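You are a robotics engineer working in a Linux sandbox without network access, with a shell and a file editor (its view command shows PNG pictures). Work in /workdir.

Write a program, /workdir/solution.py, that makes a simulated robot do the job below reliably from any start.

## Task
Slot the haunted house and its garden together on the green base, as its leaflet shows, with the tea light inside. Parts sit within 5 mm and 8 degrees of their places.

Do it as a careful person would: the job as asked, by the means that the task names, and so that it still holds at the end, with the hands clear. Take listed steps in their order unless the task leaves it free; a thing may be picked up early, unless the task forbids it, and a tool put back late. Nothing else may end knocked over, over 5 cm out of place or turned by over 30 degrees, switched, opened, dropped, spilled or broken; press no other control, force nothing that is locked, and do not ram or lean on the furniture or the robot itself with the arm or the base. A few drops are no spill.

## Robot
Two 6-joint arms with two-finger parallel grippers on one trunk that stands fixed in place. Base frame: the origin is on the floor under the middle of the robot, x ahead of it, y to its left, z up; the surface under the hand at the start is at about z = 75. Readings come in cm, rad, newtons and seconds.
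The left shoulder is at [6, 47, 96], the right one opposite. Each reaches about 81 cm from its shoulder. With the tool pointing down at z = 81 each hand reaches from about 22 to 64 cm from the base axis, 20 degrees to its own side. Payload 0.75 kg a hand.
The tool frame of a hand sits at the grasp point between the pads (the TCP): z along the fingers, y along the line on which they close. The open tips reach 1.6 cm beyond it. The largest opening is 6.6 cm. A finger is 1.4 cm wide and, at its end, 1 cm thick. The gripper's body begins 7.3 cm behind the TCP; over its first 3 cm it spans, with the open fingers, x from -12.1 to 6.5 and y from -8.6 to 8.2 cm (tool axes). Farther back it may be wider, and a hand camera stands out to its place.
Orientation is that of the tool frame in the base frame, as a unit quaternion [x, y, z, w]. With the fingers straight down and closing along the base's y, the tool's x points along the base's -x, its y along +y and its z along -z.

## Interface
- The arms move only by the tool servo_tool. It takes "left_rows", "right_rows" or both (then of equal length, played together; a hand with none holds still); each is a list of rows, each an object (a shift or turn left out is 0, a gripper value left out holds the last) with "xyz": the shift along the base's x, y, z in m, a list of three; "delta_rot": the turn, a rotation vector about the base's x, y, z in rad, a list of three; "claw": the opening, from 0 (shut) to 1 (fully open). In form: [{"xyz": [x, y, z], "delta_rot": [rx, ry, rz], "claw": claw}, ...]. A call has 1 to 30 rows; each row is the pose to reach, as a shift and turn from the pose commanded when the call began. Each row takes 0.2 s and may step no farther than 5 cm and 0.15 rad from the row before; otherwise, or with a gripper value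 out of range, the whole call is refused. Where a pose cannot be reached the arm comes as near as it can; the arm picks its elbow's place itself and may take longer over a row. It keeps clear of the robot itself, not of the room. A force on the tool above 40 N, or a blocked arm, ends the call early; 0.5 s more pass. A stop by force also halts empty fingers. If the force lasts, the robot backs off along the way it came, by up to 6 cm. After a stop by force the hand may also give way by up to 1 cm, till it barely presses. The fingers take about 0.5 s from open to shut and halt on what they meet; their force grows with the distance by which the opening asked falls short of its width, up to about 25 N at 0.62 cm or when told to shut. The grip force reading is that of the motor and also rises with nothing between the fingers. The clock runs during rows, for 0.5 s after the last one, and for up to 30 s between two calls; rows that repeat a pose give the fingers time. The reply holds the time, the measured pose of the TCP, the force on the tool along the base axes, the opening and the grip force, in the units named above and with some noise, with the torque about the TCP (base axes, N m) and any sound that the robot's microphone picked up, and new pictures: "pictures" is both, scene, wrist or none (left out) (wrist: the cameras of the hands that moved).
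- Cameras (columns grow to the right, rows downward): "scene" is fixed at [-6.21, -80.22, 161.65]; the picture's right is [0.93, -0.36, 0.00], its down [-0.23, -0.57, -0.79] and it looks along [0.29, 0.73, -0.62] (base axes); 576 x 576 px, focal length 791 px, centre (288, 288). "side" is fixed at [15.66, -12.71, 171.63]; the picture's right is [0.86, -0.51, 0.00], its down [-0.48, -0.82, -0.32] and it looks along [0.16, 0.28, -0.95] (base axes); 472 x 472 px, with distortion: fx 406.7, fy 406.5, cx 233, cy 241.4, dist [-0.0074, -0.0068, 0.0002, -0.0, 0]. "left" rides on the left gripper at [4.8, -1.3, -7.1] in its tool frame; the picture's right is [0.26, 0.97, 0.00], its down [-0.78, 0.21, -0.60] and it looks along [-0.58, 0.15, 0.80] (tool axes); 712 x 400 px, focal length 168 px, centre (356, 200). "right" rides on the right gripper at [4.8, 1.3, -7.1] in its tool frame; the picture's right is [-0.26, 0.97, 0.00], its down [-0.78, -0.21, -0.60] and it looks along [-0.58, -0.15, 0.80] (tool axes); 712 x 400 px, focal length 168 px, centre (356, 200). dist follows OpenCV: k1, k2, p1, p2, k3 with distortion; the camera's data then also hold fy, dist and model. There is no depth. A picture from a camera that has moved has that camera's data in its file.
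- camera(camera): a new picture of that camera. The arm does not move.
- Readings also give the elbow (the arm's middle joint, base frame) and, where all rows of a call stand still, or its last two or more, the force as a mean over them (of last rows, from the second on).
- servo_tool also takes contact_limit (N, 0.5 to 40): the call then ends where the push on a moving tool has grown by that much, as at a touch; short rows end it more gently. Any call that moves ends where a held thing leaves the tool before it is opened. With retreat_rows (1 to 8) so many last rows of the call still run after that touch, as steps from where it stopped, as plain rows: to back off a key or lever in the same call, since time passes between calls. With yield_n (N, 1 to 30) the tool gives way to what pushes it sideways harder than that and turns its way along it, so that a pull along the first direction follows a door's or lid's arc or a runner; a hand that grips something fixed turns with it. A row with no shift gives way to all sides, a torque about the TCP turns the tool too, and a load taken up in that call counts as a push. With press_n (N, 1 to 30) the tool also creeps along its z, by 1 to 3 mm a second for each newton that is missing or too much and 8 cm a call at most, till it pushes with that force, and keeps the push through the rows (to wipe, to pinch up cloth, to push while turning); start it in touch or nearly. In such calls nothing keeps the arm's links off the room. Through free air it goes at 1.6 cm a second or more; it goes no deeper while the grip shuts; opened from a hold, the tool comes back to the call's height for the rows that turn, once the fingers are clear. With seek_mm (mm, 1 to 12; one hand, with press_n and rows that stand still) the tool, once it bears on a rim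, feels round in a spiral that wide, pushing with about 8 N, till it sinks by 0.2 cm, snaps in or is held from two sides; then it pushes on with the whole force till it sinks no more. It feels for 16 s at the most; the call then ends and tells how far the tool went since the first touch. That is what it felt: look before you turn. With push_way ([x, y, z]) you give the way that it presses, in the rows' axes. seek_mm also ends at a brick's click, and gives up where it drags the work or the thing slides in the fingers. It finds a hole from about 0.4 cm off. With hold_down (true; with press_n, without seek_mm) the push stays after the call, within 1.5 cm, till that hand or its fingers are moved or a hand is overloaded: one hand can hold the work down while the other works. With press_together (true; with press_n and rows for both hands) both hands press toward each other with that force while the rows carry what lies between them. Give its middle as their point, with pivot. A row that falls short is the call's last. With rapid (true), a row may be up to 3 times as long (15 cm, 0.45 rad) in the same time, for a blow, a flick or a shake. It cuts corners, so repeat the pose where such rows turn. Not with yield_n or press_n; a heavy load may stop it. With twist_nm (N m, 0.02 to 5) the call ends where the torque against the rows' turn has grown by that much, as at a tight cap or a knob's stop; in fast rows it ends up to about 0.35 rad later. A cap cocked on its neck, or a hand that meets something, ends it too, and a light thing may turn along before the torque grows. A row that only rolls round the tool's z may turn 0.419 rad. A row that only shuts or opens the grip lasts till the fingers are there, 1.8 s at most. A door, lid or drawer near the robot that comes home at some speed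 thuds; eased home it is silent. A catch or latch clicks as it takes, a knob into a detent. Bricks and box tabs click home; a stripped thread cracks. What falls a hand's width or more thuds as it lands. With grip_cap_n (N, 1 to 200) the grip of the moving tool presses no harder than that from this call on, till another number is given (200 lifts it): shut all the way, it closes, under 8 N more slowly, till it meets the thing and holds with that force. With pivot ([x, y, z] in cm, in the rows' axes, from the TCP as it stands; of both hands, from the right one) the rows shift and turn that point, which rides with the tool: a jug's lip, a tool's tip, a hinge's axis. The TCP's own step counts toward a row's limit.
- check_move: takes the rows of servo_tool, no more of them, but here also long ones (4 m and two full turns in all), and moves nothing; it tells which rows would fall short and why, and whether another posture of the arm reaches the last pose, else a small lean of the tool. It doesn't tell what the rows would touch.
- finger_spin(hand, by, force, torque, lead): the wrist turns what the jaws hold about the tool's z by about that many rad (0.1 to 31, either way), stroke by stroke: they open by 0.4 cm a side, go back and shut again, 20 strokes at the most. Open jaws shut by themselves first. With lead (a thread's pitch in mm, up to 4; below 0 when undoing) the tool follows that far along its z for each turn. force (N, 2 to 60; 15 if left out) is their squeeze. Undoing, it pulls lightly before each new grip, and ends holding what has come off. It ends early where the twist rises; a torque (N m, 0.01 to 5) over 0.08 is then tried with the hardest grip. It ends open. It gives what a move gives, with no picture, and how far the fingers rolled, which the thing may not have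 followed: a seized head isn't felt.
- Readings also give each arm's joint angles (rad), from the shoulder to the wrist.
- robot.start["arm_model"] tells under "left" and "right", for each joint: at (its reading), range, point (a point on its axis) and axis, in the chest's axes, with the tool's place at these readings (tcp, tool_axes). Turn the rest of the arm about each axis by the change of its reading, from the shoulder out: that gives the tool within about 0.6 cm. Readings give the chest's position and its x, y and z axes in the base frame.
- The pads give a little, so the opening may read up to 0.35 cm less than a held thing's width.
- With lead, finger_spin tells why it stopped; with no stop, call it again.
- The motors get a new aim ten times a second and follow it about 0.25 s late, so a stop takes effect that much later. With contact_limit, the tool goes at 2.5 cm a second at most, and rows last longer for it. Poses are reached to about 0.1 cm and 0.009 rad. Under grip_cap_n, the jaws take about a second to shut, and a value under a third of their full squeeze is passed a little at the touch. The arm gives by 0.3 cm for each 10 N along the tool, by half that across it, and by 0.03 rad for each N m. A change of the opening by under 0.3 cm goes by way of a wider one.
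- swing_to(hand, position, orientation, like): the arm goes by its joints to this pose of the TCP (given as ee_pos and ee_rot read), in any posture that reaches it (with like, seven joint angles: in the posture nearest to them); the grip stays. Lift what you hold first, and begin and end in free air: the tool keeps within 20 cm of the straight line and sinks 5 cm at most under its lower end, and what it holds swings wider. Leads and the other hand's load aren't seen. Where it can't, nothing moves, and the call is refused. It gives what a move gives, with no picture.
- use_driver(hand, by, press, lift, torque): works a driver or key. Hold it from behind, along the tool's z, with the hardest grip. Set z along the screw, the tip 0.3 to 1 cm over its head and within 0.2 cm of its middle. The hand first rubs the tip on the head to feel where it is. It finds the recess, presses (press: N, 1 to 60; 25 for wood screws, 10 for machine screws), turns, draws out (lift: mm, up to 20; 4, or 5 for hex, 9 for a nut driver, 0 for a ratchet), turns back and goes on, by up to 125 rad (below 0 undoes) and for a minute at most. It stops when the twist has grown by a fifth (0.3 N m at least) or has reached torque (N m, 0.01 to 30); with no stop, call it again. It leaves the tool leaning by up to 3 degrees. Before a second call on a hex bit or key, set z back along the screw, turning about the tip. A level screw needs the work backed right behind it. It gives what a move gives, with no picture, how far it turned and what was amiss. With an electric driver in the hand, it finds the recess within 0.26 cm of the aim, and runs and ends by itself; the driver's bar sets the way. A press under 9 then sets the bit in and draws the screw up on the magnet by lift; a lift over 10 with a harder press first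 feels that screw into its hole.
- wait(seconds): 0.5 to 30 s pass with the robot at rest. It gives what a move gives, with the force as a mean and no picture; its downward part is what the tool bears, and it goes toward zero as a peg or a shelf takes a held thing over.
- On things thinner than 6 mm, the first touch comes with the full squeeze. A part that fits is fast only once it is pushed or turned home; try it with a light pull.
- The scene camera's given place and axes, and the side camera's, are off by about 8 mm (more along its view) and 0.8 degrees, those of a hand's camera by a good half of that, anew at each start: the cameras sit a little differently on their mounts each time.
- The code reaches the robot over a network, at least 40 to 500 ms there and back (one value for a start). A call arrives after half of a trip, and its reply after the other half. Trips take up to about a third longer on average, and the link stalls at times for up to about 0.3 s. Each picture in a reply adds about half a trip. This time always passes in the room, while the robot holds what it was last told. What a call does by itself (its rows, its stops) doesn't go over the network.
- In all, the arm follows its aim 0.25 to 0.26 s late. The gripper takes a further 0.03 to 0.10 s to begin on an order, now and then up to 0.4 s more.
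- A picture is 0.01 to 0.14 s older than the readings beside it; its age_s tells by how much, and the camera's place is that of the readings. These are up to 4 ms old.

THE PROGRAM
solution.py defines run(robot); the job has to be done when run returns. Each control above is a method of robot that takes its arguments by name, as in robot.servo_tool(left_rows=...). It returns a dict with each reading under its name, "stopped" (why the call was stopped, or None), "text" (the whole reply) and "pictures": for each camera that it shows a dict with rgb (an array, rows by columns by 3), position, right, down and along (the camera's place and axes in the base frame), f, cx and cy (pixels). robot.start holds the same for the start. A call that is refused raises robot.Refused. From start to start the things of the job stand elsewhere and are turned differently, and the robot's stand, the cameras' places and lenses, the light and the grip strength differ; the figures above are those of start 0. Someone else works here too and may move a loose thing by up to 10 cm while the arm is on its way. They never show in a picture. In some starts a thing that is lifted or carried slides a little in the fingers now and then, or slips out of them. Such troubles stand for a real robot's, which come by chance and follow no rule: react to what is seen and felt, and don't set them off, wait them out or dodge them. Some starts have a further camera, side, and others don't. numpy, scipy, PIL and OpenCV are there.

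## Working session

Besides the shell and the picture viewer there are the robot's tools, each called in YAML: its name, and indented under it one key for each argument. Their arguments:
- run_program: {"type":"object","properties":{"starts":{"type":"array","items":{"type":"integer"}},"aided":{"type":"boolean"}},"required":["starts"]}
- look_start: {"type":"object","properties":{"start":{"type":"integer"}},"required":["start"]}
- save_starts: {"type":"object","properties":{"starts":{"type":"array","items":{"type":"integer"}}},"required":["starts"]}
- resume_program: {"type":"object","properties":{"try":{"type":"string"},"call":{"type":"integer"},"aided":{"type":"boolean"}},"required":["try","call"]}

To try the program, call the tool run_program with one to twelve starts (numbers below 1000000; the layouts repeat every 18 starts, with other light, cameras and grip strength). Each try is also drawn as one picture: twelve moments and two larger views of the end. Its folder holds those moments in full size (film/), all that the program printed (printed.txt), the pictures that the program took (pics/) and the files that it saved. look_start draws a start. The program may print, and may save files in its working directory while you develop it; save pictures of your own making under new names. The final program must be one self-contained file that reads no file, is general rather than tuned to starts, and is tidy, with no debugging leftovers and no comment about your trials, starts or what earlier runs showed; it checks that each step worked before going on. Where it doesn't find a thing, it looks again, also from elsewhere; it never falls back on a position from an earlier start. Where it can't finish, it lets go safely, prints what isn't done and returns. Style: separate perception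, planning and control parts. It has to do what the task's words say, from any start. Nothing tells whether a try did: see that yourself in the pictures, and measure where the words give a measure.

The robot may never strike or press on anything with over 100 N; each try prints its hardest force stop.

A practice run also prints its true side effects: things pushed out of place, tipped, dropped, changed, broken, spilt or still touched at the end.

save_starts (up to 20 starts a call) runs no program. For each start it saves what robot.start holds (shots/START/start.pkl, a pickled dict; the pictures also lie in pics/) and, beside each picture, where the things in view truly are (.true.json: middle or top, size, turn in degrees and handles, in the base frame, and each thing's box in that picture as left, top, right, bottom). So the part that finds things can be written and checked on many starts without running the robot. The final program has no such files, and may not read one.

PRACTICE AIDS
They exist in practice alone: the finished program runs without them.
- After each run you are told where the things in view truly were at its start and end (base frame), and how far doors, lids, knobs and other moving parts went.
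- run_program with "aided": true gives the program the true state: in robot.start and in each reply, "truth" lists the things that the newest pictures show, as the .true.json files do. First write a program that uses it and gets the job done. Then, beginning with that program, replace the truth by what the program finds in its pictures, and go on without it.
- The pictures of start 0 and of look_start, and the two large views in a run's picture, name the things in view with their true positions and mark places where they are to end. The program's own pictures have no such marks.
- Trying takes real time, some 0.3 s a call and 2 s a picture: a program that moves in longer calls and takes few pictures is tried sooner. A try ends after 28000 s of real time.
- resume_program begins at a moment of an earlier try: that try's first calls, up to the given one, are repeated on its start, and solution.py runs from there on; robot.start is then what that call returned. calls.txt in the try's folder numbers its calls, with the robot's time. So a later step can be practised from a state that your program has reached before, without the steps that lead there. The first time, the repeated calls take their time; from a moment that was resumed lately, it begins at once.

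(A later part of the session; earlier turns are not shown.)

```bash
cd /workdir; ls; ls dev dev/src; wc -l dev/src/*; cat dev/src/m0*.py dev/src/m1*.py
```

```text
dev
pics
runs
shots
solution.py
start0
dev:
a.png
an2.pkl
an2.py
an3.py
an4.pkl
an4.py
an5.py
b.png
b1.py
b2.py
b3.py
ba0.pkl
ba0.py
bak
build.py
c.png
devblock.py
e1.py
e2.py
e3.py
e4.py
e5.py
e6.py
eng.py
fake.py
fing.py
geo.py
hooks.py
hull.py
j1.py
lawn0.py
leaf.py
lib0.py
lk.py
m0.png
m1.png
mont.py
o1.txt
o2.txt
p1.py
p2.py
rect0.py
rect1.py
rect2.py
show.py
shown.pkl
src
t1.py
t10.py
t11.py
t12.py
t13.py
t14.py
t15.py
t2.py
t3.py
t4.py
t5.py
t6.py
t7.py
t8.py
t9.py
truth.py
w6.pkl

dev/src:
m0_geometry.py
m1_models.py
m2_perception.py
m3_planning.py
m4_control.py
m5_job.py
  183 dev/src/m0_geometry.py
  397 dev/src/m1_models.py
  590 dev/src/m2_perception.py
  381 dev/src/m3_planning.py
  138 dev/src/m4_control.py
  359 dev/src/m5_job.py
 2048 total
"""Builds the haunted house kit on its green base, in the order of the leaflet.

The file has five parts: geometry, the models of kit and hands, perception, planning and control,
followed by the job that ties them together. Lengths are in cm, poses are 4 x 4 matrices and a
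twist is a shift followed by a rotation vector.
"""

import copy
import functools
import itertools
from dataclasses import dataclass, replace

import cv2
import numpy as np
from scipy.ndimage import gaussian_filter, gaussian_filter1d
from scipy.spatial import cKDTree
from scipy.spatial.transform import Rotation
from scipy.special import ndtr

# ==================================================================================================
# Geometry
# ==================================================================================================

UP = np.array([0.0, 0.0, 1.0])


def pose(x=0.0, y=0.0, z=0.0, yaw=0.0, pitch=0.0, roll=0.0):
    """A pose from a position and turns about z, the new y and the new x, in degrees."""
    result = np.eye(4)
    result[:3, 3] = x, y, z
    if yaw or pitch or roll:
        result[:3, :3] = Rotation.from_euler("ZYX", [yaw, pitch, roll], degrees=True).as_matrix()
    return result


def from_twist(twist):
    result = np.eye(4)
    result[:3, :3] = cv2.Rodrigues(np.array(twist[3:], float))[0]
    result[:3, 3] = twist[:3]
    return result


def to_twist(motion):
    return np.r_[motion[:3, 3], Rotation.from_matrix(motion[:3, :3]).as_rotvec()]


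def inverse(frame):
    result = np.eye(4)
    result[:3, :3] = frame[:3, :3].T
    result[:3, 3] = -frame[:3, :3].T @ frame[:3, 3]
    return result


def apply(frame, points):
    return np.asarray(points) @ frame[:3, :3].T + frame[:3, 3]


def moved(frame, shift):
    """The pose shifted along the base's axes."""
    result = frame.copy()
    result[:3, 3] += shift
    return result


def skew(vectors):
    """The matrices of the cross product with these vectors."""
    return np.cross(np.eye(3), np.asarray(vectors)[..., None, :])


def adjoint(frame):
    """Carries a twist from the frame's own axes and origin to those of its parent."""
    turn = frame[:3, :3]
    return np.block([[turn, skew(frame[:3, 3]) @ turn], [np.zeros((3, 3)), turn]])


def unit(vectors):
    return vectors / (np.linalg.norm(vectors, axis=-1, keepdims=True) + 1e-12)


def angle_between(first, second):
    """In degrees."""
    return float(np.degrees(np.arccos(np.clip(unit(first) @ unit(second), -1, 1))))


def spread(shift, turn):
    """The six deviations of a pose, from shifts in cm and turns in degrees (one or three each)."""
    return np.r_[np.broadcast_to(shift, 3), np.radians(np.broadcast_to(turn, 3))]


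class Solid:
    """A rigid piece made of flat faces, each (corners, material, layer).

    Corners run counterclockwise as seen from outside. A higher layer is painted over a lower one.
    """

    def __init__(self, faces, convex=False):
        loops = [np.asarray(face[0], float) for face in faces]
        self.convex = convex
        self.corners = np.concatenate(loops)
        self.first = np.cumsum([0] + [len(loop) for loop in loops])
        self.material = np.array([face[1] for face in faces])
        self.layer = np.array([face[2] for face in faces])
        self.centre = np.array([loop.mean(0) for loop in loops])
        self.normal = unit(np.array([np.cross(loop, np.roll(loop, -1, 0)).sum(0) for loop in loops]))
        self.offset = (self.normal * self.centre).sum(1)
        self._sample_edges(loops)

    def _sample_edges(self, loops, pitch=0.25):
        points, steps, owners = [], [], []
        for index, loop in enumerate(loops):
            for start, end in zip(loop, np.roll(loop, -1, 0)):
                count = max(1, round(np.linalg.norm(end - start) / pitch))
                points.append(start + np.outer((np.arange(count) + 0.5) / count, end - start))
                steps.append(np.tile((end - start) / count, (count, 1)))
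                owners.append(np.full(count, index))
        self.edge_point, self.edge_step = np.concatenate(points), np.concatenate(steps)
        self.edge_face = np.concatenate(owners)

    def surface(self, pitch, margin=0.0):
        """Points spread over the faces, with the index of the face that shows at each."""
        points, owners = [np.zeros((0, 3))], [np.zeros(0, int)]
        for index, normal in enumerate(self.normal):
            loop = self.corners[self.first[index]:self.first[index + 1]]
            along = unit(loop[1] - loop[0])
            axes = np.array([along, np.cross(normal, along)])
            flat = ((loop - self.centre[index]) @ axes.T).astype(np.float32)
            grid = [np.arange(np.ceil(low / pitch), high / pitch) * pitch
                    for low, high in zip(flat.min(0), flat.max(0))]
            inside = [spot for spot in itertools.product(*grid)
                      if cv2.pointPolygonTest(flat, tuple(map(float, spot)), True) >= margin]
            if inside:
                points.append(self.centre[index] + np.array(inside) @ axes)
                owners.append(np.full(len(inside), index))
        points, owners = np.concatenate(points), np.concatenate(owners)
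        for index in np.flatnonzero(self.layer == DECAL_LAYER):
            loop = self.corners[self.first[index]:self.first[index + 1]]
            inward = np.cross(self.normal[index], np.roll(loop, -1, 0) - loop)
            within = (((points[:, None] - loop) * inward).sum(2) > 0).all(1)
            owners[within & (np.abs(points @ self.normal[index] - self.offset[index]) < 0.01)] = index
        return points, owners

    def distance(self, points):
        """A lower bound of the distance to a convex solid; negative inside it."""
        return (points @ self.normal.T - self.offset).max(-1)


SIDE_LAYER, CAP_LAYER, DECAL_LAYER = range(3)


def loft(rings, material, caps=None, decals=(), frame=np.eye(4), convex=True):
    """The solid through loops of equal length that run counterclockwise about its direction."""
    rings = [apply(frame, ring) for ring in rings]
    faces = [([low[k - 1], low[k], high[k], high[k - 1]], material, SIDE_LAYER)
             for low, high in zip(rings, rings[1:]) for k in range(len(low))]
    caps = material if caps is None else caps
    faces += [(rings[0][::-1], caps, CAP_LAYER), (rings[-1], caps, CAP_LAYER)]
    faces += [(apply(frame, loop), paint, DECAL_LAYER) for loop, paint in decals]
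    return Solid(faces, convex)


def level(outline, z):
    return np.c_[np.asarray(outline, float), np.full(len(outline), z)]


def rectangle(x0, x1, y0, y1):
    x0, x1 = sorted((x0, x1))
    y0, y1 = sorted((y0, y1))
    return np.array([(x0, y0), (x1, y0), (x1, y1), (x0, y1)], float)


def arc(x, y, radius, start=0.0, end=360.0, count=16):
    angles = np.radians(np.linspace(start, end, count, endpoint=end - start < 360))
    return np.c_[x + radius * np.cos(angles), y + radius * np.sin(angles)]


def box(x0, x1, y0, y1, z0, z1, material, frame=np.eye(4)):
    return loft([level(rectangle(x0, x1, y0, y1), z) for z in (z0, z1)], material, frame=frame)


def lathe(profile, material, count=16):
    """The solid of revolution about z through (radius, height) pairs."""
    swell = 1 / np.cos(np.pi / count / 1.5)
    return loft([level(arc(0, 0, swell * radius, count=count), z) for radius, z in profile], material)


# ==================================================================================================
# Models of the kit and of the hands
# ==================================================================================================

TABLE_Z = 75.0
SIDES = ("left", "right")

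# OPEN stands for whatever the models don't cover, HIDDEN for the robot's own bulk.
(OPEN, HIDDEN, FINGER, GREEN, SAND, SLOT, BURNT, RECESS, PINE, OAK, DOWEL, PURPLE, YELLOW, MOON, ORANGE,
 BARK, BLACK, GREY, WHITE, SLATE, FLAME, STEM, PAPER) = range(23)
COLOURS = np.array([
    (170, 165, 160), (70, 64, 58), (80, 72, 64), (150, 175, 96), (235, 212, 160), (42, 32, 22),
    (95, 65, 45), (84, 63, 49), (235, 192, 140), (190, 150, 102), (160, 128, 90), (145, 86, 134),
    (260, 196, 82), (290, 250, 112), (240, 122, 55), (145, 97, 63), (75, 62, 55), (152, 140, 130),
    (255, 235, 216), (70, 62, 58), (300, 240, 150), (120, 115, 45), (270, 250, 232)], np.float32)

PLY = 0.3
BOARD = 1.5
TAB_DEPTH = 1.0
MOUTH = 0.57
PLATE_AXES = np.array([[0, 0, 1, 0], [1, 0, 0, 0], [0, 1, 0, 0], [0, 0, 0, 1]], float)


@dataclass
class Shape:
    """What a thing looks like and how it may be held.

    A plate stands in its own y-z plane with its shoulders at z = 0. `pinches` are the (y, z) places
    for the finger tips on its face, and `waists` the (y, z, width) places for a grip on its edges.
    `foot` is the half width and the lowest z of what goes into a slot. `rests` are the ways in which
    it may lie on a level surface, as the turn about its y in degrees. `width` is what the fingers span.
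    """

    solids: list
    kind: str = "fixture"
    pinches: tuple = ()
    waists: tuple = ()
    foot: tuple = (0.0, 0.0)
    rests: tuple = (0,)
    width: float = PLY

    @property
    def round(self):
        return self.kind in ("light", "pumpkin")

    def __post_init__(self):
        self.corners = np.concatenate([solid.corners for solid in self.solids])
        self.centre = (self.corners.min(0) + self.corners.max(0)) / 2
        points = np.concatenate([solid.edge_point for solid in self.solids] +
                                [solid.surface(0.5)[0] for solid in self.solids] + [self.corners])
        self.points = points[np.unique(np.round(points / 0.3), axis=0, return_index=True)[1]]
        self.radius = np.linalg.norm(self.corners - self.centre, axis=1).max()

    def skin(self):
        """Samples of the surface as rows of point, normal, material and area; rare colours count more."""
        pitch, rows = self.radius / (5 if self.round else 11), []
        for solid in self.solids:
            points, faces = solid.surface(pitch, 0.02)
            rows.append(np.c_[points, solid.normal[faces], solid.material[faces],
                              np.full(len(faces), pitch ** 2)])
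        rows = np.concatenate(rows)
        for material in np.unique(rows[:, 6]):
            rows[rows[:, 6] == material, 7] /= max(np.mean(rows[:, 6] == material), 0.03) ** 0.35
        return rows[rows[:, 6] != OPEN]


def resting(shape, tip, yaw=0.0):
    """The pose of a shape, tipped over by so many degrees, with its centre over the origin."""
    turn = pose(yaw=yaw, pitch=tip)
    x, y, _ = apply(turn, shape.centre)
    return moved(turn, [-x, -y, -apply(turn, shape.corners)[:, 2].min()])


def mirrored(*pieces):
    """The whole outline from the pieces of its right half, which run from bottom to top."""
    half = np.concatenate([np.asarray(piece, float).reshape(-1, 2) for piece in pieces])
    return np.r_[half, (half * [-1, 1])[::-1][half[::-1, 0] > 1e-6]]


def tab(half_width, middle=0.0):
    """The outline of a chamfered tab; of one in the middle, only the right half."""
    right = np.array([(half_width - 0.15, -TAB_DEPTH), (half_width, -0.75), (half_width, 0)])
    return np.r_[right[::-1] * [-1, 1], right] + [middle, 0] if middle else right


def window(middle, half_width, bottom, top):
    return np.r_[[(middle - half_width, bottom), (middle + half_width, bottom)],
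                 arc(middle, top - half_width, half_width, 0, 180, 7)]


def plywood(outline, paint, decals=(), frame=np.eye(4)):
    """A plate cut from plywood, painted alike on both faces and burnt at the edges."""
    both = [(level(loop, PLY / 2), colour) for loop, colour in decals]
    both += [(level(loop, -PLY / 2)[::-1], colour) for loop, colour in decals]
    return loft([level(outline, z) for z in (-PLY / 2, PLY / 2)], BURNT, paint, both,
                frame @ PLATE_AXES, convex=False)


def plate(outline, paint, decals, pinches, waists):
    lowest = outline[:, 1].min()
    foot = np.abs(outline[outline[:, 1] < lowest + 0.5, 0]).max(), lowest
    return Shape([plywood(outline, paint, decals)], "plate", pinches, waists, foot, (90, 0))


def plates():
    """The flat parts of the kit."""
    gable = [(5.2, 0), (5.2, 6.2), (4.42, 6.83), (4.19, 6.3), (4.19, 3.1), (3.81, 3.1), (3.81, 6.3),
             (3.58, 6.85), (3.58, 7.51), (0, 10.4)]
    gable_pinches = ((0, 8.2), (1.6, 7.2), (-1.6, 7.2))
    pickets = [[(y + 0.35, 2.1), (y + 0.35, 2.55), (y, 3.0), (y - 0.35, 2.55), (y - 0.35, 2.1)]
               for y in (3.85, 2.75, 1.65, 0.55)]
    both = (-1, 1)
    return {
        "rear wall": plate(
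            mirrored(tab(2.2), gable), PURPLE,
            [(window(1.72 * s, 0.82, 2.58, 5.4), YELLOW) for s in both],
            gable_pinches, ((0, -0.55, 4.4),)),
        "door wall": plate(
            mirrored(tab(0.8, 2.4), gable), PURPLE,
            [(window(2.52 * s, 0.62, 2.16, 4.62), YELLOW) for s in both] +
            [(window(0, 1.12, 0.04, 4.05), ORANGE), (arc(0, 7.0, 1.12), YELLOW)],
            gable_pinches, ((2.4, -0.55, 1.6), (-2.4, -0.55, 1.6))),
        "side wall": plate(
            mirrored([(2.78, 0), (3.01, 0.55), (3.01, 3.1), (3.39, 3.1), (3.39, 0.55), (3.62, 0),
                      (4.4, 0), (4.4, 6.6)]), PURPLE,
            [(window(1.1 * s, 0.68, 2.17, 5.05), YELLOW) for s in both], ((0, 4.7),), ()),
        "fence": plate(
            mirrored(tab(2.8), [(4.2, 0)], *pickets), WHITE,
            [(rectangle(1.1 * k - 0.2, 1.1 * k + 0.2, 0.75, 1.6), OPEN) for k in range(-3, 4)],
            ((0, 1.2),), ((0, -0.5, 5.6),)),
        "moon": plate(
            mirrored(tab(1.0), [(1.5, 0), (0.38, 0.8)], arc(0, 8.8, 2.31, -80.5, 90, 14)), MOON,
            [(mirrored([(1.48, 0), (0.38, 0.8)]), BLACK), (rectangle(-0.38, 0.38, 0.8, 6.5), BLACK)],
            ((0, 8.6),), ((0, 8.8, 4.6),)),
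        "forked tree": plate(
            mirrored(tab(1.2), [(1.7, 0), (0.85, 0.8), (0.8, 4.42), (2.0, 6.3), (3.05, 7.25),
                                (2.8, 7.6), (2.1, 7.0), (2.03, 8.25), (2.8, 9.25), (2.55, 9.5),
                                (1.97, 8.95), (1.87, 9.8), (1.32, 9.8), (1.6, 6.85), (0.45, 5.15),
                                (0.19, 4.8), (0.19, 2.2)]), BARK, [],
            ((0, 3.4), (1.75, 6.3), (-1.75, 6.3)), ((0, 3.5, 1.6),)),
        "tall tree": plate(
            mirrored([(0.19, 2.2), (0.19, 0.55), (0.42, 0), (1.7, 0), (0.84, 0.85), (0.7, 5.58),
                      (2.45, 6.7), (2.9, 8.8), (2.38, 8.92), (2.03, 7.05), (0.52, 6.08),
                      (0.1, 10.8)]), BARK, [],
            ((0, 7.4), (0, 9.0), (2.2, 6.8), (-2.2, 6.8)), ((0, 4.6, 1.55),)),
        "ghost": plate(
            mirrored(tab(1.4), [(2.0, 0), (1.6, 2.22), (2.2, 3.2)], arc(0, 4.2, 1.41, -23, 90, 7)),
            WHITE, [(arc(0, 3.5, 0.3, count=8), BLACK)] +
            [(arc(0.5 * s, 4.45, 0.24, count=8), BLACK) for s in both], ((0, 3.6),), ((0, 4.2, 2.8),)),
        "gate": plate(
            mirrored(tab(1.64), [(2.2, 0)], arc(0, 2.4, 2.21, 0, 90, 7)), ORANGE,
            [(rectangle(0.7 * k - 0.12, 0.7 * k + 0.12, 0.6, top), BLACK)
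             for k, top in zip(range(-2, 3), (3.15, 3.65, 3.8, 3.65, 3.15))],
            ((0, 2.9), (0, 3.3)), ((0, 2.0, 4.4),)),
        "gravestone": plate(
            mirrored(tab(0.8), [(1.4, 0)], arc(0, 2.4, 1.41, 0, 90, 6)), GREY,
            [(rectangle(-0.15, 0.15, 1.15, 3.0), BLACK), (rectangle(-0.7, 0.7, 2.15, 2.45), BLACK)],
            ((0, 2.0),), ((0, 2.0, 2.8),)),
        "bat": plate(
            mirrored([(0.19, 0.78), (0.19, 0.35), (0.38, 0), (0.62, 0), (0.68, 1.3), (1.3, 1.68),
                      (1.9, 1.45), (2.25, 2.0), (2.9, 2.02), (2.45, 3.27), (1.5, 3.0), (0.6, 2.48),
                      (0.5, 3.2), (0.2, 2.8)]), BLACK, [],
            ((0, 2.05), (1.25, 1.6), (-1.25, 1.6)), ((0, 0.6, 1.3),)),
    }


RIDGE = 0.386
CREST = 1.8
EAVES = 4.89


def roof():
    """Two slabs, a keel and a notched crest. The ridge runs along y, with the origin under it."""
    slabs = [loft([level([(0, 0), (6.05, -EAVES), (6.24, -4.656), (0, RIDGE)], z) for z in (-4.6, 4.6)],
                  SLATE, BURNT, frame=pose(yaw=yaw) @ PLATE_AXES) for yaw in (90, -90)]
    keel = loft([level(rectangle(-0.85, 0.85, -y, y), z) for y, z in ((2.4, -1.75), (2.95, -0.7))], DOWEL)
    crest = plywood(mirrored([(3.2, -0.1), (3.2, CREST), (0.42, CREST), (0.19, CREST - 0.55),
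                              (0.19, CREST - 1.0)]), ORANGE, frame=pose(z=RIDGE))
    return Shape(slabs + [keel, crest], "roof", ((0, RIDGE + 0.35),))


def tea_light():
    return Shape([lathe([(1.9, 0), (1.9, 1.8)], WHITE, 24),
                  lathe([(0.25, 2.1), (0.42, 2.7), (0.3, 3.3), (0.06, 4.0)], FLAME, 8)],
                 "light", ((0, 1.3), (0, 1.6)), width=3.8)


PEG = 0.8


def pumpkin():
    """The origin is where the peg leaves the body."""
    return Shape([lathe([(0.5, 0), (1.15, 0.3), (1.38, 0.95), (1.32, 1.5), (1.02, 2.05)], ORANGE),
                  lathe([(0.16, -PEG), (0.29, -0.6), (0.29, 0.02)], DOWEL, 8),
                  lathe([(0.2, 2.03), (0.17, 2.8)], STEM, 8)],
                 "pumpkin", ((0, 1.1),), foot=(0.29, -PEG), rests=(0, 48, 110), width=2.76)


def board(half_x, half_y, paint, sides, decals):
    """A slab with its origin in the middle of its top."""
    outline = rectangle(-half_x, half_x, -half_y, half_y)
    return Shape([loft([level(outline, z) for z in (-BOARD, 0)], sides, paint,
                       [(level(loop, 0), colour) for loop, colour in decals])])


def slot_marks(slots, width):
    """The dark openings of slots, each given as (x, y, half the length of the tab that it takes)."""
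    lip = width / 2 - 0.12
    return [(rectangle(x - width / 2, x + width / 2, y - half - lip, y + half + lip), SLOT)
            for x, y, half in slots]


SLOTS = {
    "base": ((6.4, -10.3, 1.0), (6.2, 0, 2.2), (4.3, 10, 1.2), (1.0, -10.3, 1.4), (-0.2, 2.4, 0.8),
             (-0.2, -2.4, 0.8), (-2.8, 10, 0.8), (-7.4, 7.8, 2.8), (-7.4, -7.8, 2.8), (-7.4, 0, 1.64)),
    "wall rack": ((10.5, 0, 2.2), (6.3, 2.4, 0.8), (6.3, -2.4, 0.8), (2.1, 0, 4.4), (-2.1, 0, 4.4),
                  (-6.3, 0, 2.8), (-10.5, 0, 2.8)),
    "garden rack": ((8.8, 0, 1.0), (4.6, 4.2, 1.2), (4.6, -4.4, 1.7), (0.4, 4.2, 1.64), (0.4, -4.0, 1.4),
                    (-3.8, 4.2, 0.8), (-3.8, -3.8, 0.68)),
}
HOLES = {"base": ((-3.9, 4.2), (-3.9, -5.2)), "wall rack": (), "garden rack": ((-8.6, 3.0), (-8.6, -3.0))}
RECESS_DEPTH = 0.4
LEAFLET_LEAN = 31.0


def fixtures():
    holes = {name: [(arc(x, y, 0.46 if name == "base" else 0.34, count=10), SLOT) for x, y in spots]
             for name, spots in HOLES.items()}
    path = [([(-8.95, -1.9), (-0.33, -0.97), (-0.33, 0.97), (-8.95, 1.9)], SAND)]
    recess = [(arc(3, 0, 2.03, count=24), RECESS)]
    return {
        "base": board(8.97, 13.47, GREEN, SLOT,
                      path + recess + holes["base"] + slot_marks(SLOTS["base"], MOUTH)),
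        "wall rack": board(12.55, 6.0, OAK, DOWEL, slot_marks(SLOTS["wall rack"], 0.36)),
        "garden rack": board(10.8, 8.0, PINE, DOWEL,
                             holes["garden rack"] + slot_marks(SLOTS["garden rack"], 0.36)),
        "leaflet": Shape([box(0, 0.3, -21, 21, 0, 28.6, PAPER, pose(pitch=LEAFLET_LEAN))]),
    }


def kit():
    """The shape of every thing by its name."""
    shapes = {**fixtures(), **plates(), "roof": roof(), "tea light": tea_light(), "pumpkin": pumpkin()}
    for name in ("side wall", "fence", "pumpkin"):
        shapes["first " + name] = shapes["second " + name] = shapes.pop(name)
    return shapes


SHAPES = kit()

# The rack in which each plate comes, and its place there.
RACKED = {
    "rear wall": ("wall rack", pose(10.5, 0)),
    "door wall": ("wall rack", pose(6.3, 0)),
    "first side wall": ("wall rack", pose(2.1, 0, -TAB_DEPTH)),
    "second side wall": ("wall rack", pose(-2.1, 0, -TAB_DEPTH)),
    "first fence": ("wall rack", pose(-6.3, 0)),
    "second fence": ("wall rack", pose(-10.5, 0)),
    "moon": ("garden rack", pose(8.8, 0)),
    "forked tree": ("garden rack", pose(4.6, 4.2)),
    "tall tree": ("garden rack", pose(4.6, -4.4, -TAB_DEPTH)),
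    "gate": ("garden rack", pose(0.4, 4.2)),
    "ghost": ("garden rack", pose(0.4, -4.0)),
    "gravestone": ("garden rack", pose(-3.8, 4.2)),
    "bat": ("garden rack", pose(-3.8, -3.8, -0.9)),
}

# The steps of the leaflet: each part with its place on the base, whose x points to its rear.
STEPS = {
    "tea light": pose(3, 0, -RECESS_DEPTH),
    "door wall": pose(-0.2, 0),
    "rear wall": pose(6.2, 0),
    "first side wall": pose(3, -4, yaw=90),
    "second side wall": pose(3, 4, yaw=90),
    "roof": pose(3, 0, 10.4, yaw=90),
    "bat": pose(3, 0, 10.4 + RIDGE + CREST - 1.78),
    "forked tree": pose(4.3, 10),
    "tall tree": pose(4.3, 10, yaw=90),
    "gravestone": pose(-2.8, 10),
    "ghost": pose(1.0, -10.3),
    "moon": pose(6.4, -10.3),
    "first pumpkin": pose(-3.9, 4.2),
    "second pumpkin": pose(-3.9, -5.2),
    "gate": pose(-7.4, 0),
    "first fence": pose(-7.4, -7.8),
    "second fence": pose(-7.4, 7.8),
}

# How far above its place a part first meets what guides it in, if not by the length of a tab.
ENTRY = {"tea light": RECESS_DEPTH, "first side wall": 6.85, "second side wall": 6.85, "roof": 1.8, "bat": 1.78,
         "tall tree": 5.3, "first pumpkin": PEG, "second pumpkin": PEG}

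# The hand, in its tool frame. A finger is given by rows of z, its two x and its inner and outer y.
MAX_GAP = 6.6
TIP = np.array([0.35, 0.0, 1.63])
FINGER_TIP = ((-1.5, -1.233, 1.47, 0.3, 1.5), (1.63, -0.138, 0.837, 0.0, 0.194))
FINGER_NECK = ((-5.5, -2.8, 3.3, 0.1, 2.75), (-1.5, -1.28, 1.55, 0.25, 1.56))
FINGER_ROOT = ((-7.3, -2.4, 2.6, 0.2, 2.9), (-5.5, -2.8, 3.3, 0.1, 2.75))


def finger(rows, sign, material):
    return loft([level(rectangle(x0, x1, sign * y0, sign * y1), z) for z, x0, x1, y0, y1 in rows], material)


FINGERS = {sign: (finger(FINGER_TIP, sign, FINGER), finger(FINGER_NECK, sign, HIDDEN),
                  finger(FINGER_ROOT, sign, HIDDEN)) for sign in (-1, 1)}
PALM = (box(-3.6, 3.6, -8.4, 8.4, -10.9, -7.3, HIDDEN),
        box(-12.1, -3.6, -4.5, 4.5, -15.0, -9.5, HIDDEN),
        box(-3.6, 3.6, -3.6, 3.6, -23.0, -10.9, HIDDEN))
CAMERA_HOUSING = {"left": box(3.0, 6.5, -3.2, 0.2, -9.8, -6.9, HIDDEN),
                  "right": box(3.0, 6.5, -0.2, 3.2, -9.8, -6.9, HIDDEN)}
CAMERA_MOUNT = {"left": from_twist([4.8, -1.3, -7.1, -0.5440, -0.4188, 1.2640]),
                "right": from_twist([4.8, 1.3, -7.1, -0.4489, -0.5823, 1.7595])}
FOREARM = box(-3.5, 3.5, -3.5, 3.5, -3.0, 33.0, HIDDEN)
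STAND = box(-20.0, 17.7, -62.0, 62.0, 60.0, 83.7, HIDDEN)


def finger_solids(gap):
    """The pieces of both fingers with their poses in the tool frame."""
    return [(solid, pose(y=sign * gap / 2)) for sign in (-1, 1) for solid in FINGERS[sign]]


class Chain:
    """The kinematics of one arm, whose last three axes meet in the wrist."""

    JOINTS = [0, 1, 3, 4, 5, 6]

    def __init__(self, model, chest):
        self.home = np.array(model["at"])[self.JOINTS]
        self.limits = np.array(model["range"])[self.JOINTS]
        self.point = np.array(model["point"])[self.JOINTS] + chest
        self.axis = unit(np.array(model["axis"])[self.JOINTS])
        self.tool = pose(*(np.array(model["tcp"]) + chest))
        self.tool[:3, :3] = Rotation.from_matrix(np.array(model["tool_axes"]).T).as_matrix()
        self.shoulder, self.elbow, self.wrist = self.point[[1, 2, 4]]

    def links(self, joints):
        """How far each link has moved from its pose in the model."""
        motion, result = np.eye(4), []
        for axis, point, angle in zip(self.axis, self.point, joints - self.home):
            turn = from_twist(np.r_[0, 0, 0, axis * angle])
            turn[:3, 3] = point - turn[:3, :3] @ point
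            motion = motion @ turn
            result.append(motion)
        return result

    def forward(self, joints):
        return self.links(joints)[-1] @ self.tool

    def twists(self, joints):
        """The twist of the tool, about the base's origin, for a turn of each joint."""
        links = np.array(self.links(joints))
        axes = np.einsum("jab,jb->ja", links[:, :3, :3], self.axis)
        points = np.einsum("jab,jb->ja", links[:, :3, :3], self.point) + links[:, :3, 3]
        return np.r_[np.cross(points, axes).T, axes.T]

    def forearm(self, joints):
        """A frame at the elbow whose z points to the wrist."""
        along = unit(self.wrist - self.elbow)
        frame = pose(*self.elbow)
        frame[:3, :3] = np.c_[self.axis[2], np.cross(along, self.axis[2]), along]
        return self.links(joints)[2] @ frame

    def _turn_onto(self, joint, start, end):
        axis = self.axis[joint]
        return np.arctan2(axis @ skew(start) @ end, start @ end - (axis @ start) * (axis @ end))

    def _turn(self, joint, angle):
        return cv2.Rodrigues(self.axis[joint] * angle)[0]

    def _wrapped(self, joint, change):
        return (self.home[joint] + change + np.pi) % (2 * np.pi) - np.pi

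    def solve(self, tool):
        """The joints for a tool pose, elbow up and wrist bent down; None where it is too far."""
        motion = tool @ inverse(self.tool)
        reach = apply(motion, self.wrist) - self.shoulder
        upper, lower = self.elbow - self.shoulder, self.wrist - self.elbow
        cosine = (reach @ reach - upper @ upper - lower @ lower) / (
            2 * np.linalg.norm(upper) * np.linalg.norm(lower))
        if abs(cosine) >= 1:
            return None
        waist = self._turn_onto(0, skew(self.axis[1]) @ UP, reach)
        elbow = np.arccos(cosine) - self._turn_onto(2, upper, lower)
        turn = self._turn(0, waist)
        lift = self._turn_onto(1, upper + self._turn(2, elbow) @ lower, turn.T @ reach)
        rest = (turn @ self._turn(1, lift) @ self._turn(2, elbow)).T @ motion[:3, :3]
        aim = rest @ self.axis[5]
        pitch = np.arccos(np.clip(aim @ self.axis[3], -1, 1)) - self.home[4]
        roll = self._turn_onto(3, self._turn(4, pitch) @ self.axis[5], aim)
        rest = (self._turn(3, roll) @ self._turn(4, pitch)).T @ rest
        spin = self._turn_onto(5, self.axis[4], rest @ self.axis[4])
        changes = waist, lift, elbow, roll, pitch, spin
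        return np.array([self._wrapped(joint, change) for joint, change in enumerate(changes)])
```

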